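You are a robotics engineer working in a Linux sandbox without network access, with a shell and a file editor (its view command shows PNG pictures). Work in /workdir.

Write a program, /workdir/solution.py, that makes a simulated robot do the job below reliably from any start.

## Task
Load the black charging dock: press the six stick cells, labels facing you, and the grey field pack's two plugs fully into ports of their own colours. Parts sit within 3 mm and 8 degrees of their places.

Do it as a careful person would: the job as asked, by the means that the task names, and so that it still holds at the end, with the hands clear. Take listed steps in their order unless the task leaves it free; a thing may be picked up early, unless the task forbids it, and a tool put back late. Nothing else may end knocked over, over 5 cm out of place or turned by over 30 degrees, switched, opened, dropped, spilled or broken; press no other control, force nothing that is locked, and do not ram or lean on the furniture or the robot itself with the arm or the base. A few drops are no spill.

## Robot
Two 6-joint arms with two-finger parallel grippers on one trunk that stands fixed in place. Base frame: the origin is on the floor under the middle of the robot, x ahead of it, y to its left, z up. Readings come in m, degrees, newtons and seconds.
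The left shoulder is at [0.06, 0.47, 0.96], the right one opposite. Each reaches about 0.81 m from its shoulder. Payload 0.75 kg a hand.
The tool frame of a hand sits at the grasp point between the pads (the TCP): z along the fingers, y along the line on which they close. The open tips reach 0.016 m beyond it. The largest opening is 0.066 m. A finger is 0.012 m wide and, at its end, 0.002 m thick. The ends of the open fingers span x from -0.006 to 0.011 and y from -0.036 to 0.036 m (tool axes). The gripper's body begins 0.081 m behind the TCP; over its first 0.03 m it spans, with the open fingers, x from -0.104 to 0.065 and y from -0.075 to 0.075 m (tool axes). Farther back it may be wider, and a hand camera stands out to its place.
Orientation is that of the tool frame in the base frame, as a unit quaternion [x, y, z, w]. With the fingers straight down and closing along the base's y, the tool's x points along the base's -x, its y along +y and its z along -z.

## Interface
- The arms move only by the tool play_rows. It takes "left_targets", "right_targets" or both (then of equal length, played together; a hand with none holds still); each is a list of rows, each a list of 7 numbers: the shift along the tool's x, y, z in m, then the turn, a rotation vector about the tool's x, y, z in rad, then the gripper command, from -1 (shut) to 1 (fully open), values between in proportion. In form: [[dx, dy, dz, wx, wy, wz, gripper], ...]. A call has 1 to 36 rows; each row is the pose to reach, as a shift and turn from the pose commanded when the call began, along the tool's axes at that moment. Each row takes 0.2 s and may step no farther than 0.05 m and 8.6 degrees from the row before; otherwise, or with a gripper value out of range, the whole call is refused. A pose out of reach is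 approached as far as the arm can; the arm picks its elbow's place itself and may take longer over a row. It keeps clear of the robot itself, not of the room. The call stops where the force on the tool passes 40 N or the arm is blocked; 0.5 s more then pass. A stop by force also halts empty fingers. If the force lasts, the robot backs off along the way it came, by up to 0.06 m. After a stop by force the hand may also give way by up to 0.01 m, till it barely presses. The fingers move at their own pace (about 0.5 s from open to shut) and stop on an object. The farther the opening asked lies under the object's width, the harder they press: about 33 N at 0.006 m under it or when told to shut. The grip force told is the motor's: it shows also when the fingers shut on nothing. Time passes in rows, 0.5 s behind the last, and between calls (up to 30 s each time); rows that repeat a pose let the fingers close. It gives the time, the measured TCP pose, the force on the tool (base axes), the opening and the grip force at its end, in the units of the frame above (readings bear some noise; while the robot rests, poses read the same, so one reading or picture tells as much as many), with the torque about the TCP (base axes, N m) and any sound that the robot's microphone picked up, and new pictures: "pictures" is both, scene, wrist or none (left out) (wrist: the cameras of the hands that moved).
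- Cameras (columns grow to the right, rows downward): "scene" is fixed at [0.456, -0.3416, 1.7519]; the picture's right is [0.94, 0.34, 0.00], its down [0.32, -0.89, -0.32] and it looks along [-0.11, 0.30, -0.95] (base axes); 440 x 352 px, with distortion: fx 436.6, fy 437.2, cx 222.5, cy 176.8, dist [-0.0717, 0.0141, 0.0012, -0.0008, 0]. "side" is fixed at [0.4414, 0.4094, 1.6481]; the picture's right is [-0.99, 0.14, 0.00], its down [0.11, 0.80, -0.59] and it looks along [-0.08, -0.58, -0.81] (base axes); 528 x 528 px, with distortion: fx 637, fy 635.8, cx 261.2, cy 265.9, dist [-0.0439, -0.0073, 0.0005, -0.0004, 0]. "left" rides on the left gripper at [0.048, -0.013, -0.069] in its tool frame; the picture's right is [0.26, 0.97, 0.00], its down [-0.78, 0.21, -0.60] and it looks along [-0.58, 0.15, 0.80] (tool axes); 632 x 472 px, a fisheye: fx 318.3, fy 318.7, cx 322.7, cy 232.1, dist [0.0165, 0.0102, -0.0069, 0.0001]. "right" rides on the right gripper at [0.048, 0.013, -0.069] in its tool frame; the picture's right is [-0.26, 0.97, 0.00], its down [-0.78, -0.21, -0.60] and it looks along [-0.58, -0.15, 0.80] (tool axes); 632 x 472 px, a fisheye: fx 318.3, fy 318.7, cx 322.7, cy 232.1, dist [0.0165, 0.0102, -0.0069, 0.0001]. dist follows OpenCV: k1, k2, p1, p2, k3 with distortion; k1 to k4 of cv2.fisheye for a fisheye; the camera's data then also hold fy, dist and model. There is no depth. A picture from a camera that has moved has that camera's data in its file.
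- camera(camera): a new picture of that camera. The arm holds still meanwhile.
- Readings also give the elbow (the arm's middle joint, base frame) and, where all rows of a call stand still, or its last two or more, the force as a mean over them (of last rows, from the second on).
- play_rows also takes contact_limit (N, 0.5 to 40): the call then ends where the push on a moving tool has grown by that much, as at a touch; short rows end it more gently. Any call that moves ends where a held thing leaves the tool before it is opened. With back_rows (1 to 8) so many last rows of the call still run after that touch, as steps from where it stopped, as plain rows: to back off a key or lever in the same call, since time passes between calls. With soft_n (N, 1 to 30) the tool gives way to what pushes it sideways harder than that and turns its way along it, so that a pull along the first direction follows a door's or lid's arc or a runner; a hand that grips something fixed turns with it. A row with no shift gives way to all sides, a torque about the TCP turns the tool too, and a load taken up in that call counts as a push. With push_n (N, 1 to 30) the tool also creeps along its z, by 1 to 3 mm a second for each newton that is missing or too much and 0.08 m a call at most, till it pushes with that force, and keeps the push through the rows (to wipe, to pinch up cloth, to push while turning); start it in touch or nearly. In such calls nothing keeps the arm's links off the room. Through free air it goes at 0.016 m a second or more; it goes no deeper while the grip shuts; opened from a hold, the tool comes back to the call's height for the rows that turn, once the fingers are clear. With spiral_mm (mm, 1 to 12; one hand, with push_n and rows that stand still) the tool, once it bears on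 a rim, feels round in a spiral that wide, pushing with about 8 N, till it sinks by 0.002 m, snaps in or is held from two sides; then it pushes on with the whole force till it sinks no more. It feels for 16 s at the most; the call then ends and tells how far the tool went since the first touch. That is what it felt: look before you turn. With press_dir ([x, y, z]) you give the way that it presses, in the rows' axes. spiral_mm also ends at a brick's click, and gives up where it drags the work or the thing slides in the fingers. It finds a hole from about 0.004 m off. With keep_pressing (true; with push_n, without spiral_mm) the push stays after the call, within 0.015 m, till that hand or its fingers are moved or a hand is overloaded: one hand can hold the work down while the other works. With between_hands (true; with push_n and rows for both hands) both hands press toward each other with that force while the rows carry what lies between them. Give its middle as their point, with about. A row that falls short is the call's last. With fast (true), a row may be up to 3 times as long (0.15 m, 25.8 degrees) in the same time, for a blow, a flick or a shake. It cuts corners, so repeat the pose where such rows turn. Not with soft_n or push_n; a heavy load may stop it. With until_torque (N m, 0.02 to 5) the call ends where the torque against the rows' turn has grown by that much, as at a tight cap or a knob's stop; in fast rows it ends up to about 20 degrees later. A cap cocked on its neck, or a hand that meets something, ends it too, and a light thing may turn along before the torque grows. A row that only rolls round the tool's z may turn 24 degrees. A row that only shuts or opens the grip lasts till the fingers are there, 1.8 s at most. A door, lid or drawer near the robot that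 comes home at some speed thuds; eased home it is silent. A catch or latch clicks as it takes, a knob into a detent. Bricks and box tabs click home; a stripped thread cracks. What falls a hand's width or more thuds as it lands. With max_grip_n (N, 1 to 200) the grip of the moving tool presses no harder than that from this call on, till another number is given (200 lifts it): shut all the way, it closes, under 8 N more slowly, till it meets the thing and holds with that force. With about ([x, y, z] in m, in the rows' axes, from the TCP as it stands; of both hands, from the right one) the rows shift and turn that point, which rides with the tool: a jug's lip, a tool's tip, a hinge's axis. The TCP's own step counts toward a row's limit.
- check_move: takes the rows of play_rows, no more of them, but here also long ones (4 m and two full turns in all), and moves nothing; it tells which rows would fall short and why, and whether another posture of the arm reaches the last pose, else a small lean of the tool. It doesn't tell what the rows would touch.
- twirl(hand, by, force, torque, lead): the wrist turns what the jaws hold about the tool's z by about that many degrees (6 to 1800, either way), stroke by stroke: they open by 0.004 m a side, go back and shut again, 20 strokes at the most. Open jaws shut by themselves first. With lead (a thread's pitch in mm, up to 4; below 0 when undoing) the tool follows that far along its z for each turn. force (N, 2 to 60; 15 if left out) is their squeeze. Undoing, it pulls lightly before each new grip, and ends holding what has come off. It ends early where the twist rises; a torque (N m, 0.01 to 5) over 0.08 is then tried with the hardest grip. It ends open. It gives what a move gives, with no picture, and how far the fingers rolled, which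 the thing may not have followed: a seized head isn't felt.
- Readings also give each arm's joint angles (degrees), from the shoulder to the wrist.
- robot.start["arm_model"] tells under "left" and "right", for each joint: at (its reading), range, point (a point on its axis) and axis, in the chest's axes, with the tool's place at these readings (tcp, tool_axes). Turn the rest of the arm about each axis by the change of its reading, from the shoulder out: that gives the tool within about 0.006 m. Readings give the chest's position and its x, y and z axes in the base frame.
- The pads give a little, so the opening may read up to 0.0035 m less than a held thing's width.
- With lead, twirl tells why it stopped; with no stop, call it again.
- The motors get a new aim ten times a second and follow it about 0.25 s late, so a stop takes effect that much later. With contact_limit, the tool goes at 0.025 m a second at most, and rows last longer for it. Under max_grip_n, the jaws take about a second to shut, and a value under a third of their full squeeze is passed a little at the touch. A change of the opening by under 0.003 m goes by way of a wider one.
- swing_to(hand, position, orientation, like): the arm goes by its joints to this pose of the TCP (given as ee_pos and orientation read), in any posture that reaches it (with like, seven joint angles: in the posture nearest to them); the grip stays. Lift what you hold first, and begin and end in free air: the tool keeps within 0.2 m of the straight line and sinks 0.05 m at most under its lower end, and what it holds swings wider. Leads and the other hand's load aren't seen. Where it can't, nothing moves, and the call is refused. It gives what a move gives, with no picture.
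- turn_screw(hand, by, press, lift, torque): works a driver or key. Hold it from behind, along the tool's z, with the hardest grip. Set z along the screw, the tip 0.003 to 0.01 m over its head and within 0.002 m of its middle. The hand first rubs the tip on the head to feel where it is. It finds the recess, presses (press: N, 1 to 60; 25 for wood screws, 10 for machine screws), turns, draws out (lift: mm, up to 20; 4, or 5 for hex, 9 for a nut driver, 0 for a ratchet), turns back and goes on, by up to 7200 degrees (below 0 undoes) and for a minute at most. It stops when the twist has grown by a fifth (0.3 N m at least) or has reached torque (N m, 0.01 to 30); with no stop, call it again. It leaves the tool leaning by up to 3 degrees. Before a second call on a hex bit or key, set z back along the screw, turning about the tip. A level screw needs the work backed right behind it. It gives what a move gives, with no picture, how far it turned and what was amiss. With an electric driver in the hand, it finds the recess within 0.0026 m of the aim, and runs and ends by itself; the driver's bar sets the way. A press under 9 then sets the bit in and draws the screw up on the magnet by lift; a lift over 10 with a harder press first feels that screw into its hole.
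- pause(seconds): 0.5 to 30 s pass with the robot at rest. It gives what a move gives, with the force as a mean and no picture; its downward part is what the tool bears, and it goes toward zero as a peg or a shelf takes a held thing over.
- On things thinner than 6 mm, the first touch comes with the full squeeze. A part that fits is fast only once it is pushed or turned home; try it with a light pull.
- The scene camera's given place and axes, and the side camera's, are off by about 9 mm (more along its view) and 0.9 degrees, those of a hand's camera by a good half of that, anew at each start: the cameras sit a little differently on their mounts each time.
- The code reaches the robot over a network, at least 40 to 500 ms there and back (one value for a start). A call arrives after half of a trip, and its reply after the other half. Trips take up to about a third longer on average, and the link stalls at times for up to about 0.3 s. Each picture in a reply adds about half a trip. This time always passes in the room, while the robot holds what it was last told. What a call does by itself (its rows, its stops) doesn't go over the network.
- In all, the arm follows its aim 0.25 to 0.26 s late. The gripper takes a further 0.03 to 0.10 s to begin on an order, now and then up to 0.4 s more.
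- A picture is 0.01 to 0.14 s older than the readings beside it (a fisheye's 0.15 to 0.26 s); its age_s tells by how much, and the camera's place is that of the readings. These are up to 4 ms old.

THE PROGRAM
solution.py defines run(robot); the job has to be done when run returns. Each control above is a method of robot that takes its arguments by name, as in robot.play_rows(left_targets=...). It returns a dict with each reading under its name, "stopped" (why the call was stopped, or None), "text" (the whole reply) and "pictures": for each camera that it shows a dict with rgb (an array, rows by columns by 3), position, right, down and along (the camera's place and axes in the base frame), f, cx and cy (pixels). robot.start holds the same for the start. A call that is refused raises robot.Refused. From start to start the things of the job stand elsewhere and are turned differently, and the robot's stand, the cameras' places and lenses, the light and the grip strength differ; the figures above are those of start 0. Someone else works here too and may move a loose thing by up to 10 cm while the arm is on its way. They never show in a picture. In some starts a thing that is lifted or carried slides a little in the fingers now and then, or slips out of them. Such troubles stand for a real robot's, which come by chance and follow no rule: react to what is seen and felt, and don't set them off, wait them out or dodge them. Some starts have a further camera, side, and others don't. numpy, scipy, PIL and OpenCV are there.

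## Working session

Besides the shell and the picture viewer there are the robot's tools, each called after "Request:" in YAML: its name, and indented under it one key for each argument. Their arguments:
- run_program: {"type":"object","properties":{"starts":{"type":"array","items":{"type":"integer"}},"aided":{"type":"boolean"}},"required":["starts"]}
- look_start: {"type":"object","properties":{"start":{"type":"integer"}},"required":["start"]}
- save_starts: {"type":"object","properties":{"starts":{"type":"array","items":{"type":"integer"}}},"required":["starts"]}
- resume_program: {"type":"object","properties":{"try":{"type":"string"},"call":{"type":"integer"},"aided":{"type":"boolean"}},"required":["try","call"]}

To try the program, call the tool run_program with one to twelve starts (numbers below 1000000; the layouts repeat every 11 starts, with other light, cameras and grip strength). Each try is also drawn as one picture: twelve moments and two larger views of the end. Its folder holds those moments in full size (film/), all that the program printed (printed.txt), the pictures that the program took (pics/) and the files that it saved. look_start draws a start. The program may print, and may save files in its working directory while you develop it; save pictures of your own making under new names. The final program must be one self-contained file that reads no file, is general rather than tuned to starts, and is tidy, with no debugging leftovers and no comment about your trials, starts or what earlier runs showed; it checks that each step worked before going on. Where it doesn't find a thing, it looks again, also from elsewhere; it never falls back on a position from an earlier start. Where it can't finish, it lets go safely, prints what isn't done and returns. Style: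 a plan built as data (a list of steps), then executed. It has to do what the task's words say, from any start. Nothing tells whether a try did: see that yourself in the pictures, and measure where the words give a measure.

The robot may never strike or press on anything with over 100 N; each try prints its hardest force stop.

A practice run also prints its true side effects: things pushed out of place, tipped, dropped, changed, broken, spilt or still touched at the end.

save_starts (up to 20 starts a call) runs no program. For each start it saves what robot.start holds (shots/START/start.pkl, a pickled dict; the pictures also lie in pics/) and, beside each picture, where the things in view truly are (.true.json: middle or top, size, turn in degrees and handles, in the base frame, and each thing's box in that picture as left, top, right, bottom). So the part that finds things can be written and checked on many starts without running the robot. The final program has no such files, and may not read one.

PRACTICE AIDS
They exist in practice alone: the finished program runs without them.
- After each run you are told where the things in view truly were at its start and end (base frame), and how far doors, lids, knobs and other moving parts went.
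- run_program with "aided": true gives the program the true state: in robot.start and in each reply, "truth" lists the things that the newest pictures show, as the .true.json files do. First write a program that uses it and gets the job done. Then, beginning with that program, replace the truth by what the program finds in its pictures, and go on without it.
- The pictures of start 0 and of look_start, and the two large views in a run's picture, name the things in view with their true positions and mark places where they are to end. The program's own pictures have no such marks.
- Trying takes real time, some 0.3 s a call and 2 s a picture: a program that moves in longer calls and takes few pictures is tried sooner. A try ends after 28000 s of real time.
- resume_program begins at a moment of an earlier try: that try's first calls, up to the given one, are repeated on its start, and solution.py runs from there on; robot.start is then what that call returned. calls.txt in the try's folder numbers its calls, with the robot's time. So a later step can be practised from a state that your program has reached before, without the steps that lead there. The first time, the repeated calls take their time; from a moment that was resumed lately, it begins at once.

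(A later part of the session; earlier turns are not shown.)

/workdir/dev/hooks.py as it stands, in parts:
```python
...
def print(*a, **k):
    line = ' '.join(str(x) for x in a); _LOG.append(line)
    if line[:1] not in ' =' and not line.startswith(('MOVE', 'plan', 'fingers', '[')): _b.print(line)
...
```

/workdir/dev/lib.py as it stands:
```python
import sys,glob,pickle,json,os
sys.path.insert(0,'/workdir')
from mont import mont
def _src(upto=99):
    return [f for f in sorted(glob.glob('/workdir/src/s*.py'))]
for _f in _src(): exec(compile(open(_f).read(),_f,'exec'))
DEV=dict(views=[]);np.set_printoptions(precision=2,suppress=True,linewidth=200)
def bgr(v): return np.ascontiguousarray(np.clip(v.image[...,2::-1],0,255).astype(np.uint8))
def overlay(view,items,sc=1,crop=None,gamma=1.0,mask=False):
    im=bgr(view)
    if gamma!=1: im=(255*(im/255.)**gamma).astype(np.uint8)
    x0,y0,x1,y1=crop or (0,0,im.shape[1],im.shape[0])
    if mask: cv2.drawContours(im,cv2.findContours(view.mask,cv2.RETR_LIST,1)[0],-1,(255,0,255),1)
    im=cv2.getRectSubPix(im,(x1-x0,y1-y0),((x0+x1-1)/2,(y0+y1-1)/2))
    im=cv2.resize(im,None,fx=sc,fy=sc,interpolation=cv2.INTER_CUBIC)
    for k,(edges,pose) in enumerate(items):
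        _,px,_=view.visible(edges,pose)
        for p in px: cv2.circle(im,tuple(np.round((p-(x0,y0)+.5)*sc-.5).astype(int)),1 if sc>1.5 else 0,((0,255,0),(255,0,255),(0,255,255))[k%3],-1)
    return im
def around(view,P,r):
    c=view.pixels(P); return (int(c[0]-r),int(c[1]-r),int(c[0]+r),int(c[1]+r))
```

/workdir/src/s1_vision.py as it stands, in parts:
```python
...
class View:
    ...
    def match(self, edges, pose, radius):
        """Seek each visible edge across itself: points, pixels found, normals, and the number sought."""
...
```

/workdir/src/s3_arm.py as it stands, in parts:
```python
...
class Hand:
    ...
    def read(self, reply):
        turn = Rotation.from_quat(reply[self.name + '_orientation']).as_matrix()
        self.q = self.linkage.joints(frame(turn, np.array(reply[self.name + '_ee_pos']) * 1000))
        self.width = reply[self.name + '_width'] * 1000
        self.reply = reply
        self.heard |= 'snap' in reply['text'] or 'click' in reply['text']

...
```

```bash
cd /workdir; cat src/s8*.py src/s9*.py dev/hooks.py dev/x5.py
```

```text
# ---------------------------------------------------------------- taking and inserting

SHOULDER = np.radians([0, 1, 0, 0, 0, 0])


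def confirm(bench, part, hand):
    """See whether a part is still about where it was, and refine its pose."""
    view, held_fast = bench.look(hand), part.site and part in bench.cells
    pose, share = bench.refit(part, [view], part.pose, (0.02, 0.02, 0.04, 0.6, 0.6, 1.0) if held_fast else (0.06, 0.06, 0.08, 1.5, 1.5, 0.7))
    print('    confirm', round(share, 2), untwist(inverse(part.pose) @ pose))
    if share < 0.45:
        moved = bench.refit(part, [view], part.pose, (0.1, 0.1, 0.15, 4, 4, 2))
        print('    confirm wide', round(moved[1], 2), untwist(inverse(part.pose) @ moved[0]))
        pose, share = moved if moved[1] > 0.6 else (pose, share)
    found = share > (0.42 if part in bench.cells else 0.3)
    if found:
        part.pose = pose
    return found


def check_load(bench, hand):
    """See that the hand still holds its part; True if it has not slid since the last look."""
    before = hand.part.grasp
    if not bench.look(hand).holds:
        raise Setback(f'the {hand.part.name} is not seen in the hand')
    return np.linalg.norm((hand.part.grasp - before)[:3, 3]) < 2.5


def draw_back(hand, distance):
    hand.glide([hand.tool() @ shift(0, 0, -distance)], 16.0)


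def close_in(hand, grasp, tool):
    """Bring the open fingers to a tool pose that they are nearly at; False if they don't get there."""
    for allowed in (3, 3.5, 4.5):
        hand.play([hand.aim + SHOULDER * np.degrees(hand.steer(grasp.pad, carry(tool, grasp.pad), 2))] * 2)
        print('    grasp error', untwist(inverse(tool) @ hand.tool())[3:])
        if np.linalg.norm((hand.tool() - tool)[:3, 3]) < allowed:
            return True
        hand.glide([shift(0, 0, 7) @ tool, shift(0, 0, 3) @ tool])
    return False


def come_near(bench, part, hand, grasp):
    """Open the fingers for a grasp and come along them to a little way before it."""
    hand.opening, tool = grasp.width + grasp.gap, part.pose @ grasp.tool
    bench.travel(hand, tool @ shift(0, 0, -part.back_off))
    if part.back_off > 30:
        hand.glide([tool @ shift(0, 0, -30)], 16.0)


def lift(hand, part, grasp):
    rise = 15 + (part.site.clear if part.site else 15)
    hand.part, hand.pad, part.site = part, grasp.pad, None
    part.grasp = inverse(hand.tool() @ hand.mount()) @ part.pose
    hand.glide([shift(0, 0, rise) @ hand.tool()])


def take(bench, part, hand, grasp):
    """Grasp a part and lift it clear."""
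    def give_up(reason):
        hand.grip(grasp.width + grasp.gap)
        draw_back(hand, part.back_off)
        part.lose(part.pose)
        raise Setback(reason)

    come_near(bench, part, hand, grasp)
    for back in (12, 0):
        if (back or part in bench.plugs or not part.site) and not confirm(bench, part, hand):
            give_up(f'the {part.name} is not where it was')
        dip = bench.dip(part.pose @ grasp.tool, hand.opening)
        tool = shift(0, 0, max(0, dip - 0.7)) @ part.pose @ grasp.tool
        if dip > 7 or hand.slack(tool) < 4 or bench.clearance(hand, tool, hand.opening, but=part) < -2:
            give_up(f'the {part.name} has moved out of reach')
        hand.glide([shift(0, 0, 2) @ tool @ shift(0, 0, -back)])
    if not close_in(hand, grasp, tool):
        give_up(f'the hand did not get to the {part.name}')
    hand.grip(0)
    print('    width', hand.width)
    if not grasp.width - 3 < hand.width < grasp.width + 1:
        give_up(f'the fingers missed the {part.name}')
    lift(hand, part, grasp)
    check_load(bench, hand)


def draw_out(bench, plug, hand, grasp, goal):
    """Pinch a loose plug's lead and lead the plug to where there is more room."""
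    plug.drawn, tool = plug.drawn + 1, plug.pose @ grasp.tool
    come_near(bench, plug, hand, grasp)
    bench.look(hand)
    hand.glide([shift(0, 0, 2) @ tool])
    close_in(hand, grasp, tool)
    hand.grip(0)
    print('    width', hand.width)
    lift(hand, plug, grasp)
    hand.cover_fingers(v := hand.picture()); bench.lock(hand, v)  # DEV
    lay_down(bench, hand, goal)


def can_insert(bench, hand, seat):
    """Whether the hand has reach and room at a seat, holding its part as it does."""
    tool = hand.carrying_to(seat)
    return all(hand.slack(pose) > 4 and bench.clearance(hand, pose, hand.width + 2) > -1.5
               for pose in (tool, shift(0, 0, 30) @ tool))


def hover(bench, hand, site, turn):
    """Hold the part's nose just over a site's hole, starting anew whenever it slides in the fingers."""
    for _ in range(5):
        seat = bench.seat(site, turn)
        if not can_insert(bench, hand, seat):
            break
        over = hand.carrying_to(seat @ shift(0, 0, site.clear + 20))
        if np.linalg.norm((over - hand.tool())[:3, 3]) > 30 or np.abs(hand.joints(over) - hand.q).max() > 0.15 or not hand.in_step:
            bench.travel(hand, over)
            if not check_load(bench, hand):
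                continue
        mouth = hand.joints(hand.carrying_to(seat @ shift(0, 0, site.catch)))
        floor = hand.tool(mouth)[2, 3] - site.catch + site.clear
        hand.go([hand.raised(hand.q, floor + 14)] + [hand.raised(mouth, floor + 14)] * 2 + [hand.raised(mouth, floor + 3.5)], 5.0)
        if check_load(bench, hand):
            return bench.seat(site, turn)
    raise Setback(f'the {hand.part.name} lies badly in the hand')


def feel_for_hole(hand, site, seat, start):
    """Set the nose lightly on the rim, start mm ahead of the hole, and wag it back, then forward, until it is in."""
    nose, mouth = hand.nose(), carry(seat, (0, 0, site.catch))
    sideways = unit(hand.tool()[:3, 1] * (1, 1, 0))
    axes = np.array([np.cross(sideways, Z), sideways, Z])
    way = np.degrees(hand.steer(nose, mouth + start * axes[0]))
    hand.play([hand.aim + SHOULDER * (way + 0.3)] * 3, 1.5)
    slopes, strains = hand.levers(nose)
    supple = np.diag([1, 0, 1, 1, 1, 1]) @ strains          # the shoulder sticks too much for fine moves
    steps, strains = supple @ np.linalg.inv(slopes @ supple) @ axes[:2].T, strains @ axes.T
    rest, origin = hand.aim, axes[:2] @ (carry(hand.tool(), nose) - mouth)
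    sweep = iter(start + np.r_[np.arange(0, -2.6, -0.5), np.arange(-2.6, 3.3, 0.45)])
    pull, drags, push, rim, goal = 0, {1: 0.7, -1: -0.7}, 1.0, -np.inf, None
    for side in itertools.cycle((1, -1)):
        x, y, z = axes @ (carry(hand.tool(), nose) - mouth)
        print('    feel', np.array([x, y, z]), np.degrees(hand.q - hand.aim), goal, round(pull, 1), round(drags[-side], 1), push)
        rim = max(rim, z)
        if hand.heard or z < np.clip(rim, 0.5, 1.0) - 2:
            return True
        if z < np.clip(rim, -0.5, 0.6) - 0.55:
            push, pull, drags[side], goal = push + 1, 0, 0.6 * side, (x, y + 0.5 * side)
        else:
            if goal:
                pull = np.clip(pull + 0.3 * (goal[0] - x), -3, 3)
                drags[-side] = np.clip(drags[-side] + 0.35 * (goal[1] - y), -3.5, 3.5)
            goal = next(sweep, None), 0.9 * side
        if goal[0] is None or abs(x - start) > 5 or abs(y) > 4 or z > 4 or push > 7 or not hand.in_step:
            return False
        strain = strains @ (pull, drags[side], -push)
        aim = rest + steps @ (goal - origin) + strain
        aim[1] = hand.q[1] + strain[1]
        hand.play([aim] * 2)


def press(hand, site, seat):
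    """Push the held part straight down until it snaps in, or sits in the rack; its height over the seat."""
    lowest, hardest = (0.8, 6 if hand.part.kind in HUE else 9) if site.on == 'rack' else (-1.5, 17)
    entry, (_, strains) = carry(inverse(seat), hand.load()[:3, 3]), hand.levers(hand.nose())
    for force in itertools.count(2):
        place = carry(inverse(seat), hand.load()[:3, 3])
        print('    press', place, np.degrees(hand.q - hand.aim), force - 1)
        if hand.heard or place[2] < lowest or force > hardest or np.linalg.norm((place - entry)[:2]) > 3 or not hand.in_step:
            return place[2]
        upright = hand.joints(hand.carrying_to(seat @ shift(*entry[:2], place[2])))
        hand.play([upright - hand.SAG + hand.DRAG * (0, 1, 0, 0, 0, 0) - strains @ Z * force])


def release(bench, hand, latched=False):
    """Open the fingers and draw back; a loose plug gets all the room there is, or its lead would drag it along."""
    part, tool, gap = hand.part, hand.tool(), LEAVING_GAP + 0.5
    if part in bench.plugs and not latched:
        room = {gap: bench.clearance(hand, tool, hand.width + gap, but=part) for gap in (gap, 8, 16, 28, 40)}
        gap = max(wide for wide in room if room[wide] >= min(3, room[gap] - 0.3))
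    hand.grip(max(hand.width, 5.5) + gap)
    hand.part, part.grasp, distance = None, None, part.back_off
    aside = shift(*30 * unit(tool[:3, 0] * (1, 1, 0)) + 6 * Z) @ tool
    if gap > 20 and hand.slack(aside) > 6 and bench.clearance(hand, aside, but=part) > 4:
        hand.glide([aside])
        distance -= 25
    draw_back(hand, distance)


def straighten(hand, pose):
    """Ease the push and stand the held part upright at a pose."""
    hand.play([hand.q - hand.SAG + 0.8 * SHOULDER] * 2)
    pinch = carry(inverse(hand.mount() @ hand.part.grasp), hand.pad)
    hand.steer(hand.pad, carry(pose, pinch), 2)


def check_seat(bench, part, site, turn, views, height):
    """See that a part sits in a site; it was left at about this height over the seat."""
    seat = bench.seat(site, turn)
    fits = [bench.refit(part, views, seat @ shift(0, 0, z), (0.04, 0.04, 0.04, 0.4, 0.4, 1.2), pivot=4)
            for z in span(0, max(height, 3), 3)]
    part.pose, share = max(fits, key=lambda found: found[1])
    print('    seated', part.name, site.name, round(share, 2), untwist(inverse(seat) @ part.pose)[3:], round(lean_of(part.pose), 1))
    if share < 0.4 or (part.pose - seat)[2, 3] > sitting_height(site):
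        part.lose(seat)
        raise Setback(f'the {part.name} does not sit in {site.name}')
    part.site, part.turn = site, turn


def insert(bench, hand, site, turn):
    """Carry the held part to a site, press it home, let go and see that it sits there."""
    part = hand.part
    for start in (-0.6, -1.6, 0, -2.2, 0.6):
        seat, hand.heard = hover(bench, hand, site, turn), False
        if feel_for_hole(hand, site, seat, start - 0.6 * (part in bench.plugs)):
            height = press(hand, site, seat)
            if hand.heard or height < sitting_height(site):
                part.pose = seat @ shift(0, 0, max(height, 0) * (site.on == 'rack'))
                straighten(hand, part.pose)
                release(bench, hand, site.on == 'dock')
                if part in bench.plugs and site.on == 'rack':
                    return part.lose(seat)          # its lead tilts it, so it is studied anew
                return check_seat(bench, part, site, turn, [bench.look(hand)], height)
        hand.glide([shift(0, 0, 8) @ hand.carrying_to(seat @ shift(0, 0, site.clear))])
    raise Setback(f'the {part.name} found no way into {site.name}')


def let_fall(bench, hand):
    part, pose = hand.part, hand.load()
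    release(bench, hand)
    part.lose(pose)
    hand.go([hand.raised(hand.q, 130)])


def lay_down(bench, hand, pose):
    """Bring the tool down to a pose just over the table and let go there."""
    bench.travel(hand, shift(0, 0, 20) @ pose)
    hand.glide([pose])
    let_fall(bench, hand)


def resting_place(bench, hand):
    """A tool pose that holds its part just over a free piece of the table."""
    body = hand.part.box.moved(hand.mount() @ hand.part.grasp).skin(10)
    near = open_place(bench, hand.part, hand.load()[:3, 3])[:2] if hand.part in bench.plugs else (-185, 80)
    places = sorted(grid((-185, -160, -80), range(-60, 391, 15)), key=lambda place: np.linalg.norm(place - near))
    for place, tilt, heading in itertools.product(places, (10, 30), (0, -45, 45, -90, 90)):
        pose = tilted(heading, tilt)
        points = carry(pose, np.vstack([body, hand_points(round(hand.width))]))
        pose[:3, 3] = *place - carry(pose, body).mean(0)[:2], 3 - points[:, 2].min()
        if hand.slack(pose) > 10 and gaps(points + pose[:3, 3], bench.boxes() + bench.UNSEEN).min() > 15:
            return pose
    return hand.tool()


def free_hand(bench, hand):
    """After a setback, bring a held part to any site that it can still reach, or else put it down."""
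    if hand.holds():
        spots = [spot for spot in bench.free_spots(hand.part) if can_insert(bench, hand, bench.seat(*spot))]
        for spot in spots[:1] + spots[1:][-1:]:
            try:
                if hand.holds():
                    insert(bench, hand, *spot)
            except Setback as setback:
                print(f'Setback: {setback}.')
    if hand.holds():
        lay_down(bench, hand, resting_place(bench, hand))
    elif hand.part:
        let_fall(bench, hand)


def make_move(bench, move):
    """Carry out a move; True if the part now sits where the plan expects it."""
    DEV['tag'] = getattr(move, 'site', None) and move.site.name or 'pull'; checkpoint(bench, move); print('== ', move.part.name, DEV['tag'], 'call', DEV['n'], move.hand.name, 'side', move.grasp.side, 'tilt', round(180 - lean_of(move.grasp.tool)), move.grasp.pad[2], move.grasp.gap, 'hazard', round(hazard(bench, move.part, move.grasp), 2), 't', move.hand.reply['time_s'])
    part, hand, grasp = move[:3]
    tool = part.pose @ grasp.tool
    try:
        if isinstance(move, Pull):
            draw_out(bench, *move)
        else:
            take(bench, part, hand, grasp)
            if move.site.on == 'table':
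                lay_down(bench, hand, hand.carrying_to(bench.seat(move.site, move.turn)))
            else:
                insert(bench, hand, move.site, move.turn)
    except Setback as setback:
        print(f'Setback: {setback}.')
        part.failures.append(tool)
        free_hand(bench, hand)
        return False
    return part.site is not None


def waiting(parts):
    return [part for part in parts if part.pose is not None and not part.docked()]


def load_cells(bench):
    """Dock the cells, looking and planning anew after each setback."""
    for _ in range(12):
        for cell in bench.cells:
            if cell.pose is None:
                seek(bench, cell)
        moves = Planner(bench, waiting(bench.cells)).solve() if waiting(bench.cells) else []
        if not moves:
            return
        for move in moves:
            if not make_move(bench, move):
                break


def load_plugs(bench):
    """Dock the plugs, looking and planning anew before each move, since it shifts the leads."""
    for _ in range(14):
        if not all(plug.docked() for plug in bench.plugs):
            find_plugs(bench)
        moves = plug_move(bench, waiting(bench.plugs)) if waiting(bench.plugs) else []
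        if not moves:
            return
        make_move(bench, moves[0])


# ---------------------------------------------------------------- the job

def calibrate(bench):
    for hand in bench.hands:
        survey(bench, hand)
    if not bench.rack_found:
        raise Setback('the rack was not found')


def inspect(bench, parts):
    """Look at docked parts from the front; False if one does not sit in its port after all."""
    parts, views = [part for part in parts if part.docked()], []
    for part in sorted(parts, key=lambda part: part.site.place[1]):
        middle = carry(part.pose, (0, 0, 15))
        if not views or middle[1] > seen + 30:
            seen = middle[1] + 20
            views = glances(bench, middle + 20 * Y, [(-15, 55, 170), (15, 55, 170)])
        try:
            check_seat(bench, part, part.site, part.turn, views, 6)
        except Setback as setback:
            print(f'Setback: {setback}.')
    return all(part.docked() for part in parts)


def dock(bench, parts, load):
    """Dock parts until a look at them shows that they have stayed in."""
    for _ in range(3):
        load(bench)
        if inspect(bench, parts):
            return


def dock_cells(bench):
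    dock(bench, bench.cells, load_cells)


def dock_plugs(bench):
    dock(bench, bench.plugs, load_plugs)


def clear_hands(bench):
    for hand in sorted(bench.hands, key=lambda hand: hand is not bench.busy):
        free_hand(bench, hand)
        bench.park(hand)


PLAN = [('find the dock', find_dock),
        ('calibrate the hands', calibrate),
        ('read the ports', read_ports),
        ('read the rack', read_rack),
        ('dock the cells', dock_cells),
        ('dock the plugs', dock_plugs),
        ('make sure of the cells', dock_cells),
        ('clear the hands', clear_hands)]


def attempt(bench, name, step):
    """Run a step, once more after a setback; False if it fails both times."""
    for _ in range(2):
        try:
            step(bench)
            return True
        except (Setback, bench.robot.Refused) as setback:
            print(f'Could not {name}: {setback}.')
    return False


def run(robot):
    bench = Bench(robot)
    for name, step in PLAN:
        if not attempt(bench, name, step):
            attempt(bench, *PLAN[-1])
            break
    open_parts = [part.name for part in bench.cells + bench.plugs if not part.docked()]
    open_parts += ['cells'] * (not bench.cells)
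    print('Not docked: ' + ', '.join(open_parts) + '.' if open_parts else 'All cells and plugs are docked.')


# ================= development hooks (not part of the final program)
import pickle, time as _time
np.set_printoptions(precision=2, suppress=True, linewidth=200)
DEV = dict(views=[], moves=[], n=0, tag='')
import builtins as _b
_LOG = []
def print(*a, **k):
    line = ' '.join(str(x) for x in a); _LOG.append(line)
    if line[:1] not in ' =' and not line.startswith(('MOVE', 'plan', 'fingers', '[')): _b.print(line)
def _pack(view):
    return dict(png=cv2.imencode('.png', view.image[..., :3].astype(np.uint8))[1], lens=view.lens, pose=view.pose.copy(),
                mask=cv2.imencode('.png', view.mask)[1], q=getattr(view, 'q', None))
_lock = Bench.lock
def _lock_hook(self, hand, view):
    ok = _lock(self, hand, view)
    r = view.result
    e = dict(_pack(view), tag=DEV['tag'], hand=hand.name, ok=ok, call=getattr(view, 'call', -1), width=hand.width, mount=hand.mount(), state=self.calibration.state.copy(),
             items=[(t.edges.astype(np.float32), t.place(r.state)) for t in view.targets], aim=hand.aim.copy(), rack=self.rack())
    s = ''
    if hasattr(view, 'load'):
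        e['load'] = view.load[0].astype(np.float32), view.load[1]
        s = f' load {view.load[2].hits}/{view.load[2].sought} {np.degrees(view.load[2].state[:3])}{view.load[2].state[3:]} at {untwist(view.pose @ view.load[1])[3:]}'
    print(f'  [v{len(DEV["views"])} c{e["call"]}] {hand.name} lock {ok} {r.hits.sum()}/{r.sought.sum()} {np.degrees(r.state[:3])}{r.state[3:6]}' + s)
    DEV['views'].append(e)
    return ok
Bench.lock = _lock_hook
_picture = Hand.picture
def _picture_hook(self):
    v = _picture(self); v.call = DEV['n']; return v
Hand.picture = _picture_hook
_play = Hand.play
def _play_hook(self, aims, pace=28.0, **o):
    q0, a0 = self.q.copy(), self.aim.copy()
    ok = _play(self, aims, pace, **o)
    DEV['moves'].append(dict(hand=self.name, q0=q0, aim0=a0, q=self.q.copy(), aim=self.aim.copy(), way=self.way.copy(), tag=DEV['tag'], ok=ok, n=DEV['n'], in_step=self.in_step))
    return ok
Hand.play = _play_hook
class _Robot:
    def __init__(s, robot): s._r = robot
    def __getattr__(s, k):
        a = getattr(s._r, k)
        if not callable(a) or k == 'Refused': return a
        def call(**kw):
            DEV['n'] += 1
            r = a(**kw)
            if r.get('time_s', 0) > DEV.get('cap', 2800): raise RuntimeError('dev time cap')
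            extra = [l for l in r['text'].split('\n') if not l.startswith(('time_s', 'left', 'right', 'chest', 'taken', 'truth', 'pictures', 'stops so far'))] if k != 'camera' else []
            if r.get('stopped') or extra: print(f'  !! c{DEV["n"]} {k}', r.get('stopped'), [x[:200] for x in extra])
            if r.get('truth'): DEV['truth'] = r['truth']; DEV.setdefault('truths', []).append((DEV['n'], r['truth']))
            return r
        return call
_run = run
def run(robot):
    t = _time.process_time()
    try:
        _run(_Robot(robot))
    finally:
        print('calls', DEV['n'], 'views', len(DEV['views']), 'cpu', round(_time.process_time() - t), 'MB', __import__('resource').getrusage(0).ru_maxrss // 1024)
        pickle.dump(DEV, open('log.pkl', 'wb')); open('dev.txt', 'w').write('\n'.join(_LOG) + '\n')
_CK = []
def checkpoint(bench, move):
    import io
    mine = {id(v): k for k, v in globals().items() if isinstance(v, type) and v.__module__ == Bench.__module__}
    class P(pickle.Pickler):
        def persistent_id(self, o):
            if isinstance(o, _Robot): return 'robot'
            if isinstance(o, View): return 'none'
            if isinstance(o, np.ndarray) and o.size > 100000: return 'none'
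            if isinstance(o, type) and id(o) in mine: return 'cls:' + mine[id(o)]
            return None
    last, bench.last = getattr(bench, 'last', None), None
    f = io.BytesIO(); P(f).dump((bench, move)); bench.last = last
    _CK.append(dict(n=DEV['n'], data=f.getvalue(), ee=np.array([h.linkage.pose(h.q)[:3, 3] for h in bench.hands]), time=bench.hands[0].reply['time_s']))
    pickle.dump(_CK, open('ck2.pkl', 'wb'))
def load_checkpoint(d, robot):
    import io
    class U(pickle.Unpickler):
        def persistent_load(self, k):
            return robot if k == 'robot' else None if k == 'none' else globals()[k[4:]]
    bench, move = U(io.BytesIO(d['data'])).load()
    bench.views = []; bench.__dict__.setdefault('homes', {})
    for part in bench.cells + bench.plugs:
        part.edges, part.box, part.pinches, part.probes = SHAPES[part.kind]
        part.__dict__.setdefault('lead', np.zeros((0, 3))); part.__dict__.setdefault('drawn', 0); part.back_off = 30 if part.kind in HUE else 70; part.failures = [f for f in part.failures if isinstance(f, np.ndarray)]
        if part.last_seen is not None and part.last_seen.ndim == 1: part.last_seen = None
    new = {s.name: s for s in PLUG_SITES}; bench.sites = [new.get(s.name, s) for s in bench.sites]
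    for p in bench.plugs: p.site = p.site and new[p.site.name]
    if isinstance(move, Move): move = move._replace(site=new.get(move.site.name, move.site))
    return bench, move
def restore(robot):
    import glob
    ee = np.array([robot.start[n + '_ee_pos'] for n in ('right', 'left')]) * 1000
    best = None
    for f in sorted(glob.glob('/workdir/runs/*/ck2.pkl')):
        for d in pickle.load(open(f, 'rb')):
            miss = np.abs(d['ee'] - ee).sum()
            if best is None or miss < best[0] - 1e-6: best = miss, f, d
    print('restored', round(best[0], 2), best[1], best[2]['n']); DEV['n'] = best[2]['n']
    return load_checkpoint(best[2], robot)


_full_run = run
def run(robot):
    if 'arm_model' in robot.start and robot.start['time_s'] < 1:
        return _full_run(robot)
    bench, move = restore(robot)
    if move.part in bench.cells:
        make_move(bench, move)
        dock_cells(bench)
    dock_plugs(bench)
    clear_hands(bench)
    print('open:', [p.name for p in bench.cells + bench.plugs if not p.docked()])
```

```bash
cd /workdir; cat dev/ed1.py | head -30; grep -n "Setback" runs/017_*/dev.txt; echo; n=$(grep -n "does not sit in the blue port 1" runs/017_start49/dev.txt | head -1 | cut -d: -f1); sed -n "$((n-32)),$((n+22))p" runs/017_start49/dev.txt | cut -c1-190
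```

```text
import re
def sub(f,a,b,n=1):
    p='/workdir/src/'+f; s=open(p).read(); assert s.count(a)>=1,(f,a); assert n!=1 or s.count(a)==1,(f,a,s.count(a)); open(p,'w').write(s.replace(a,b))
def between(f,a,b,new):
    p='/workdir/src/'+f; s=open(p).read(); i=s.index(a); j=s.index(b,i) if b else len(s); open(p,'w').write(s[:i]+new+s[j:])
runs/017_start49/dev.txt:194:Setback: the blue cell does not sit in the blue port 1.
runs/017_start53/dev.txt:350:Setback: the fingers missed the white plug.
runs/017_start53/dev.txt:386:Setback: the white plug lies badly in the hand.

    press [ 1.66 -0.21  2.71] [ 0.07 -1.76 -0.76  1.44  0.12  0.24] 11
    press [ 1.65 -0.11  2.71] [ 0.08 -1.95 -0.83  1.57  0.12  0.26] 12
    press [ 1.59 -0.1   2.71] [ 0.08 -2.15 -0.89  1.7   0.15  0.1 ] 13
    press [ 1.63 -0.1   2.71] [ 0.07 -2.33 -0.99  1.83  0.19 -0.06] 14
    press [ 1.63 -0.1   2.61] [ 0.07 -2.52 -1.03  1.95  0.17 -0.07] 15
    press [ 1.7  -0.01  2.51] [ 0.09 -2.72 -1.1   2.07  0.12  0.11] 16
    press [1.47 0.27 2.5 ] [ 0.14 -2.95 -1.14  2.17  0.09  0.26] 17
  [v42 c260] right lock True 88/100 [0.   0.04 0.03][ 0.22 -0.46  0.49] load [44]/[57] [0.35 2.1  1.81][-1.29 -0.97  0.52] at [ 2.73 -2.47 27.85]
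    feel [ 0.29  0.27 -0.87] [-0.07  0.25 -0.09 -0.25  0.3  -0.09] None 0 -0.7 1.0
    feel [ 0.01  0.94 -3.4 ] [-0.11 -0.03  0.01 -0.13 -0.1  -0.46] (np.float64(0.0), 0.9) 0 0.7 1.0
    press [-0.94  0.02  3.  ] [-0.11 -0.03  0.01 -0.13 -0.1  -0.46] 1
    press [0.44 1.2  2.89] [ 0.02  0.42 -0.75  0.41  0.79  0.38] 2
    press [0.77 1.42 2.92] [-0.01  0.15 -0.68  0.71  0.61  0.05] 3
    press [1.02 1.35 2.91] [ 0.02 -0.07 -0.72  0.76  0.51  0.17] 4
    press [1.32 1.47 2.93] [-0.03 -0.35 -0.6   1.06  0.27 -0.03] 5
    press [1.24 1.4  2.92] [-0.   -0.49 -0.79  1.08  0.41  0.02] 6
    press [1.5  1.38 2.84] [-0.05 -0.69 -0.8   1.32  0.36 -0.35] 7
    press [1.48 1.26 2.83] [-0.05 -0.91 -0.84  1.43  0.35 -0.26] 8
    press [1.4  1.28 2.94] [-0.06 -1.12 -0.9   1.58  0.37 -0.34] 9
    press [1.3  1.18 2.84] [-0.07 -1.33 -0.9   1.72  0.33 -0.38] 10
    press [1.28 1.   2.82] [-0.06 -1.49 -1.08  1.73  0.45 -0.17] 11
    press [1.45 0.88 2.81] [-0.05 -1.79 -0.99  1.85  0.24 -0.22] 12
    press [1.55 0.78 2.81] [-0.06 -1.98 -1.07  1.98  0.25 -0.23] 13
    press [1.56 0.67 2.41] [-0.07 -2.15 -1.08  2.12  0.19 -0.28] 14
    press [1.66 0.67 2.41] [-0.08 -2.36 -1.21  2.23  0.25 -0.23] 15
    press [1.46 0.77 2.31] [-0.06 -2.59 -1.21  2.37  0.21 -0.23] 16
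    press [1.45 0.66 2.28] [-0.01 -2.77 -1.36  2.32  0.28 -0.15] 17
  [v43 c288] right lock True 112/119 [0.11 0.1  0.05][ 0.09 -0.66 -0.25]
    seated blue cell the blue port 1 0.59 [ 0.19  0.01 -0.2 ] 1.7
  [v44 c292] right lock True 100/100 [-0.03  0.01  0.24][ 0.6   0.92 -0.26]
  [v45 c294] right lock True 157/162 [0.1  0.06 0.03][ 0.25 -0.67 -0.28]
    seated blue cell the blue port 1 0.83 [-0.13 -1.88  5.71] 12.9
Setback: the blue cell does not sit in the blue port 1.
    seated red cell the red port 2 0.83 [-0.06  0.03 -0.23] 0.2
    seated red cell the red port 3 0.91 [-0.24 -0.18  0.76] 0.8
  [v46 c296] right lock True 163/182 [-0.09  0.07  0.16][0.55 0.76 0.06]
  [v47 c298] right lock True 182/192 [ 0.03  0.02 -0.02][ 0.24 -0.24 -0.16]
    seated blue cell the blue port 4 0.89 [-0.22 -0.18 -0.06] 0.9
    seated blue cell the blue port 5 0.85 [-0.06 -0.26  0.39] 0.1
    seated red cell the red port 6 0.89 [-0.26 -0.3   0.15] 1.5
  [v48 c301] right lock True 109/138 [-0.17  0.03  0.13][0.39 0.04 0.42]
  [v49 c303] right lock True 40/40 [-0.06  0.04 -0.04][-0.04 -0.1   0.15]
  [v50 c306] right lock True 109/115 [ 0.07 -0.07  0.16][ 0.12 -1.11  0.85]
  [v51 c308] right lock True 123/139 [ 0.   -0.17  0.02][-0.07 -0.1   0.76]
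    axes [0.78 0.77 0.77 0.76 0.76] [11.55  8.9  32.49] [-0.15  0.15  0.98]
    fit [0.37, 0.49, 0.59, 0.5, 0.45, 0.59]
    study blue cell 0.6 0.08 (array([-0.09, -2.6 , 22.61]), 13, 3)
  [v52 c310] right lock True 42/50 [-0.08 -0.03 -0.06][-0.08  0.43  0.22]
  [v53 c312] right lock True 70/76 [0.01 0.01 0.02][ 0.12 -0.33  0.23]
    axes [0.79 0.78 0.75 0.75 0.74] [ 7.37 -3.84 30.76] [-0.49  0.33  0.81]
    fit [0.39, 0.49, 0.39, 0.6, 0.45, 0.62, 0.61]
    study blue cell 0.61 0.08 (array([ 0.22, -2.6 , 22.68]), 13, 4)
  [v54 c314] right lock True 139/142 [-0.03  0.05  0.21][0.63 0.31 0.04]
  [v55 c317] right lock True 163/178 [0.16 0.1  0.18][-0.09 -1.55  0.61]
    axes [0.86 0.78 0.76 0.76 0.75] [ 7.96 -0.5  30.34] [-0.54  0.25  0.81]
```

```bash
cd /workdir; n=$(grep -n "does not sit in the blue port 1" runs/017_start49/dev.txt | head -1 | cut -d: -f1); sed -n "$((n-58)),$((n-32))p;$((n+22)),$((n+62))p" runs/017_start49/dev.txt | cut -c1-190; echo; for r in runs/01[4-7]_*; do echo -n "$r "; awk '/^== /{ if(p) printf "%s ", (h?"":"NOSNAP:" name); p=0; h=0; name=$2 "-" $3 "-" $5 "-" $6 "-" $7; isdock=($0 ~ /port/)} /press/{if(isdock)p=1} /snap|click/{h=1} END{print ""}' $r/dev.txt 2>/dev/null; done
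```

```text
    press [1.87 0.62 2.66] [ 0.02 -0.45 -0.53  0.79  0.27  0.16] 5
    press [1.85 0.82 2.78] [ 0.01 -0.8  -0.33  1.06 -0.03  0.09] 6
    press [1.48 0.94 2.79] [ 0.01 -0.93 -0.48  1.22  0.14  0.11] 7
    press [1.38 0.94 2.79] [ 0.01 -1.15 -0.51  1.34  0.12  0.11] 8
    press [1.61 0.66 2.79] [-0.04 -1.33 -0.6   1.49  0.16 -0.03] 9
    press [1.69 0.56 2.67] [ 0.01 -1.55 -0.64  1.5   0.09 -0.04] 10
    press [1.49 0.51 2.66] [ 0.03 -1.71 -0.79  1.53  0.23  0.07] 11
    press [1.59 0.57 2.67] [ 0.01 -1.97 -0.74  1.74  0.09 -0.03] 12
    press [1.59 0.57 2.67] [ 0.01 -2.17 -0.8   1.87  0.08 -0.03] 13
    press [1.69 0.56 2.57] [ 0.01 -2.35 -0.88  1.99  0.07 -0.04] 14
    press [1.69 0.56 2.57] [ 0.01 -2.55 -0.95  2.11  0.08 -0.03] 15
    press [1.61 0.68 2.57] [ 0.01 -2.76 -1.    2.26  0.08 -0.12] 16
    press [1.39 0.73 2.44] [ 0.11 -2.94 -1.12  2.18  0.12 -0.01] 17
  [v41 c235] right lock True 90/97 [-0.01  0.11  0.02][-0.04 -0.61  0.28] load [32]/[57] [-0.12  0.6  -0.35][-0.09 -0.38 -0.52] at [ 2.2  -2.52 28.19]
    feel [-0.87 -0.8  -1.35] [-0.05  0.22  0.06 -0.17  0.02 -0.16] None 0 -0.7 1.0
    feel [-0.82 -0.14 -3.16] [-0.1  -0.13 -0.2   0.05  0.02 -0.24] (np.float64(-0.8693572560737599), np.float64(-0.301143813442714)) 0 0.6 2.0
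    press [ 0.14 -0.82  3.24] [-0.1  -0.13 -0.2   0.05  0.02 -0.24] 1
    press [ 0.49 -0.58  3.37] [ 0.14  0.07 -0.36  0.07  0.59  0.27] 2
    press [ 0.93 -0.53  3.1 ] [ 0.04 -0.07 -0.37  0.41  0.48  0.12] 3
    press [ 1.19 -0.18  3.01] [ 0.06 -0.31 -0.39  0.6   0.33  0.24] 4
    press [ 1.29 -0.28  2.91] [ 0.04 -0.5  -0.47  0.72  0.34  0.23] 5
    press [ 1.43 -0.12  2.93] [ 0.03 -0.73 -0.47  0.93  0.26  0.  ] 6
    press [ 1.33 -0.18  2.82] [ 0.05 -0.87 -0.63  0.98  0.37  0.09] 7
    press [ 1.29 -0.28  2.81] [ 0.04 -1.1  -0.66  1.1   0.33  0.25] 8
    press [ 1.66 -0.31  2.71] [ 0.06 -1.36 -0.61  1.2   0.12  0.22] 9
    press [ 1.67 -0.22  2.7 ] [ 0.07 -1.54 -0.72  1.3   0.16  0.18] 10
    press [ 1.66 -0.21  2.71] [ 0.07 -1.76 -0.76  1.44  0.12  0.24] 11
    axes [0.86 0.78 0.76 0.76 0.75] [ 7.96 -0.5  30.34] [-0.54  0.25  0.81]
    fit [0.42, 0.43, 0.43, 0.68, 0.67, 0.69, 0.69]
    study blue cell 0.68 0.07 (array([-0.14, -2.54, 22.78]), 13, 4)
plan 2 1.34
==  blue cell the blue port 1 call 317 right side 90 tilt 30 7.0 10 hazard 0 t 625.5
  [v56 c319] right lock True 106/124 [-0.04  0.1   0.  ][ 0.03 -0.38  0.78]
    confirm 0.64 [ 0.    0.01  0.04 -0.06  0.38  0.18]
  [v57 c321] right lock True 86/101 [0.05 0.07 0.02][ 0.36 -0.16  0.05]
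    confirm 0.65 [-0.02  0.   -0.03 -0.27 -0.12 -0.32]
    grasp error [ 0.21 -0.34  0.26]
    width 5.7
  [v58 c328] right lock True 81/96 [ 0.05  0.06 -0.09][-0.31 -0.42  0.01] load [41]/[57] [-0.43 -0.44 -0.22][ 0.52 -0.28 -0.31] at [ 0.75 -2.66 51.55]
  [v59 c330] right lock True 128/135 [-0.08  0.13  0.11][ 0.33 -0.13  0.05] load [35]/[57] [-0.03 -0.35 -0.16][ 0.22  0.04 -0.18] at [ 1.54 -2.06 44.46]
  [v60 c332] right lock True 83/97 [0.1  0.04 0.06][ 0.12 -1.19  0.59] load [41]/[57] [-0.48 -0.58 -0.48][ 0.35 -0.11 -0.39] at [ 2.   -1.55 28.22]
    feel [ 0.38  0.65 -0.65] [-0.14 -0.15  0.19 -0.04  0.02 -0.21] None 0 -0.7 1.0
    feel [ 0.2   0.8  -1.17] [-0.08 -0.17  0.11  0.03 -0.23 -0.53] (np.float64(-0.6), 0.9) 0 0.7 1.0
    feel [ 0.1   0.45 -1.87] [-0.09 -0.25  0.04  0.22  0.18 -0.16] (np.float64(0.19703832686524228), np.float64(0.3011826752388179)) 0 -0.6 2.0
    press [-0.45  0.1   4.53] [-0.09 -0.25  0.04  0.22  0.18 -0.16] 1
    press [0.   0.04 3.23] [-0.08  0.19 -0.16  0.53  0.49 -0.36] 2
    press [ 0.02 -0.01  2.71] [-0.01 -0.04 -0.38  0.42  0.62  0.06] 3
    press [ 0.36 -0.16  2.3 ] [ 0.   -0.32 -0.35  0.48  0.42  0.15] 4
  !! c343 play_rows None ['heard: snap']
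    press [ 0.06 -0.15  0.47] [ 0.05 -0.42 -0.3   0.57  0.27  0.3 ] 5
  [v61 c349] right lock True 95/103 [-0.03  0.07  0.04][-0.06 -0.34  0.17]
    seated blue cell the blue port 1 0.74 [-0.19 -0.11  0.48] 1.0
  [v62 c353] right lock True 98/100 [-0.    0.01  0.14][ 0.39  0.28 -0.08]
  [v63 c355] right lock True 153/159 [0.03 0.1  0.06][ 0.5  -0.32 -0.05]
    seated blue cell the blue port 1 0.85 [-0.11 -0.19  0.62] 0.6
    seated red cell the red port 2 0.84 [-0.09  0.04 -0.23] 0.4
    seated red cell the red port 3 0.91 [-0.21 -0.2   0.72] 0.8
  [v64 c357] right lock True 146/161 [-0.1   0.02  0.17][0.47 0.64 0.29]
  [v65 c359] right lock True 163/165 [-0.05  0.06  0.09][0.42 0.27 0.12]
    seated blue cell the blue port 4 0.89 [-0.17 -0.18 -0.09] 0.9
    seated blue cell the blue port 5 0.84 [-0.04 -0.24  0.39] 0.1
    seated red cell the red port 6 0.9 [-0.24 -0.32  0.08] 1.5
  [v66 c362] right lock True 227/237 [-0.22  0.03  0.21][-0.22  1.05 -0.61]
  [v67 c366] left lock True 234/235 [ 0.32 -0.09 -0.06][ 0.22 -0.89  0.06]
  [v68 c369] right lock True 215/221 [-0.18  0.05  0.02][0.12 0.65 0.11]
  [v69 c372] right lock True 253/256 [-0.07  0.01  0.26][0.6  2.15 0.42]
    pack [-17.   159.     0.     1.12] [-15.52 159.47   0.     1.13] 0.2087912087912088
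    pack [ -8.   312.     0.     1.88] [ -5.9  306.19  -0.22   1.7 ] 0.8426966292134831

runs/014_start23       
runs/014_start24        
runs/014_start25       
runs/014_start26        
runs/014_start28       NOSNAP:white-plug-white-port-call  
runs/014_start29        
runs/014_start31        
runs/014_start32       
runs/015_start33 
runs/015_start34 
runs/015_start35 
runs/015_start36 
runs/015_start37 
runs/015_start38 
runs/015_start39 
runs/015_start40 
runs/015_start41 
runs/015_start42 
runs/015_start43 
runs/016_start33        
runs/016_start34        
runs/016_start35 runs/016_start36       
runs/016_start37 runs/016_start38 runs/016_start39        
runs/016_start40        
runs/016_start41 runs/016_start42        
runs/016_start43 runs/017_start46        
runs/017_start47        
runs/017_start49      NOSNAP:blue-cell-blue-port-1   
runs/017_start52        
runs/017_start53        
runs/017_start54        
```

```bash
cd /workdir; n=$(grep -n "does not sit in the blue port 1" runs/017_start49/dev.txt | head -1 | cut -d: -f1); sed -n "$((n-76)),$((n-58))p" runs/017_start49/dev.txt | cut -c1-200; cat dev/sv.py | head -40
```

```text
    press [-0.57 -0.17  2.85] [ 0.03 -0.44 -0.16 -0.5   0.05 -0.05] 4
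  !! c190 play_rows None ['heard: snap']
    press [-0.74 -0.43  1.05] [-0.02 -0.5  -0.15 -0.64 -0.05  0.15] 5
  [v36 c196] right lock True 122/122 [-0.08  0.04  0.01][0.24 0.26 0.16]
    seated red cell the red port 3 0.82 [-0.3  -0.31  1.07] 0.5
==  blue cell the blue port 1 call 196 right side 90 tilt 30 7.0 10 hazard 0 t 392.5
  [v37 c199] right lock True 127/149 [-0.09  0.11  0.13][0.36 0.25 0.1 ]
    confirm 0.78 [ 0.   -0.01 -0.05  0.54 -0.01 -0.54]
    grasp error [ 1.04  0.2  -0.02]
    width 5.8999999999999995
  [v38 c207] right lock True 118/132 [-0.1  -0.06 -0.03][-0.2  -0.03  0.22] load [41]/[55] [-0.27  1.19 -0.42][-0.06 -0.08 -0.12] at [-136.09  144.19   37.26]
  [v39 c209] right lock True 126/132 [0.1  0.24 0.25][ 0.11 -2.12  0.41] load [48]/[58] [ 1.08 -2.56  2.07][ 0.44 -0.87  3.34] at [ 0.47  0.5  37.95]
  [v40 c211] right lock True 83/92 [-0.02  0.08  0.02][ 0.31 -0.39  0.39] load [35]/[57] [-0.33  0.14 -0.43][ 0.15 -0.54 -0.28] at [ 0.74 -1.02 26.86]
    feel [-0.17 -0.03 -1.66] [-0.02  0.41  0.24 -0.26  0.14  0.  ] None 0 -0.7 1.0
    press [ 0.04 -0.17  4.74] [-0.02  0.41  0.24 -0.26  0.14  0.  ] 1
    press [ 1.6  -0.36  2.7 ] [ 0.04  0.39 -0.42  0.13  0.42 -0.06] 2
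    press [ 1.59 -0.01  2.74] [ 0.    0.02 -0.58  0.37  0.58  0.22] 3
    press [1.89 0.25 2.65] [-0.   -0.18 -0.59  0.57  0.44  0.14] 4
    press [1.87 0.62 2.66] [ 0.02 -0.45 -0.53  0.79  0.27  0.16] 5
"""sv.py RUN cols scale idx[:x0,y0,x1,y1]... -> v/a.png  (idx suffix r = raw)"""
exec(open('/workdir/dev/lib.py').read())
def unpack(e):
    v=View(dict(e['lens'],rgb=cv2.imdecode(e['png'],1))); v.pose=e['pose']; v.mask=cv2.imdecode(e['mask'],0); v.q=e['q']; return v
def loadrun(r): return pickle.load(open(glob.glob(f'/workdir/runs/{r}*/log.pkl')[0] if not os.path.exists(r) else r+'/log.pkl','rb'))
if __name__=='__main__':
    D=loadrun(sys.argv[1]); ims=[];lab=[]
    for a in sys.argv[4:]:
        t=a.split(':'); raw=t[0].endswith('r'); i=int(t[0].rstrip('r')); e=D['views'][i]; v=unpack(e); crop=tuple(map(int,t[1].split(','))) if len(t)>1 else None
        it=[] if raw else e['items']
        im=overlay(v,[(np.vstack([moved_edges(T,E.astype(float)) for E,T in it]),np.eye(4))] if it else [],float(sys.argv[3]),crop,.75,not raw)
        if 'load' in e and not raw:
            v.mask=v.rim; i2=overlay(v,[(e['load'][0][:0],np.eye(4)),(e['load'][0].astype(float),e['load'][1])],float(sys.argv[3]),crop,.75); m=(i2==(255,0,255)).all(2); im[m]=(0,255,255)
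        ims.append(im); lab.append(f"{i} {e['hand']} {e['tag']}")
    mont(ims,int(sys.argv[2]),'/workdir/v/a.png',lab)
```

```bash
cd /workdir; cat > dev/ps.py <<'E'
import re,sys,glob,collections
S=collections.defaultdict(list)
for f in sorted(sum([glob.glob(f'/workdir/runs/{p}*/dev.txt') for p in sys.argv[1:]],[])):
    name=None;cur=None;L=open(f).read().split('\n');feels=0;tries=0
    for l in L+['== end']:
        if l.strip().startswith('press'):
            m=re.match(r'\s*press \[(.*?)\] \[.*\] (\d+)',l); z=float(m[1].split()[2]); cur=(cur or [])+[(z,int(m[2]))]; continue
        if 'heard' in l and ('snap' in l or 'click' in l): snap=True; continue
        if l.strip().startswith('feel'): feels+=1; continue
        if cur:
            if 'port' in name: S[name.split()[1]+name.split()[2]].append((f.split('/')[-2][4:]+'@'+f.split('/')[-2][:3],snap,cur[-1],cur[-2][0] if len(cur)>1 else None,feels))
            cur=None; snap=False; feels=0
        elif feels and name: 
            S['nofind '+name.split()[1]+' '+('port' if 'port' in name else 'rack')].append((f.split('/')[-2],snap,feels)); feels=0
        if l.startswith('=='): name=l; snap=False
for k,v in S.items():
    if k.startswith('nofind'): print(k,v); continue
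    ok=[x for x in v if x[1]]
    print(k,len(v),'force',sorted(collections.Counter(x[2][1] for x in ok).items()),'z before snap %.1f..%.1f'%(min(x[3] for x in ok if x[3]),max(x[3] for x in ok if x[3])),'feels',sorted(collections.Counter(x[4] for x in ok).items()))
    print('   nosnap',[(x[0],x[2],x[4]) for x in v if not x[1]])
E
python3 dev/ps.py 014 016 017
```

```text
redcell 60 force [(2, 3), (3, 12), (4, 19), (5, 24), (6, 1), (7, 1)] z before snap 0.4..4.5 feels [(1, 2), (2, 9), (3, 33), (4, 12), (5, 2), (7, 1), (19, 1)]
   nosnap []
bluecell 64 force [(1, 1), (2, 5), (3, 5), (4, 30), (5, 20)] z before snap 0.8..4.8 feels [(1, 1), (2, 24), (3, 25), (4, 5), (5, 2), (6, 1), (7, 1), (8, 1), (12, 1)]
   nosnap [('start49@017', (2.44, 17), 1), ('start49@017', (2.5, 17), 2), ('start49@017', (2.28, 17), 2)]
whiteplug 17 force [(1, 1), (2, 2), (3, 3), (4, 3), (5, 6), (10, 1)] z before snap 1.1..4.4 feels [(2, 2), (3, 5), (4, 3), (5, 2), (6, 2), (9, 1), (15, 1)]
   nosnap [('start28@014', (0.25, 4), 1)]
yellowplug 15 force [(7, 1), (8, 3), (9, 5), (10, 4), (11, 2)] z before snap 1.7..3.8 feels [(1, 1), (4, 1), (5, 3), (6, 1), (7, 2), (9, 1), (10, 1), (11, 1), (12, 2), (13, 1), (14, 1)]
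   nosnap []
nofind white port [('014_start28', False, 21)]
nofind red port [('014_start29', False, 15)]
nofind yellow port [('014_start29', False, 1), ('014_start29', False, 1), ('014_start29', False, 2), ('014_start29', False, 1), ('014_start29', False, 21), ('014_start29', False, 21), ('017_start53', False, 21), ('017_start53', False, 21)]
nofind white rack [('017_start47', False, 22), ('017_start47', False, 21), ('017_start49', False, 21)]
```

```bash
cd /workdir; python3 dev/sv.py 017_start49 4 4 38:250,40,370,220 39:250,40,370,220 40:250,40,370,220 60:250,40,370,220 2>&1 | tail -3
```

```text
(no output)
```

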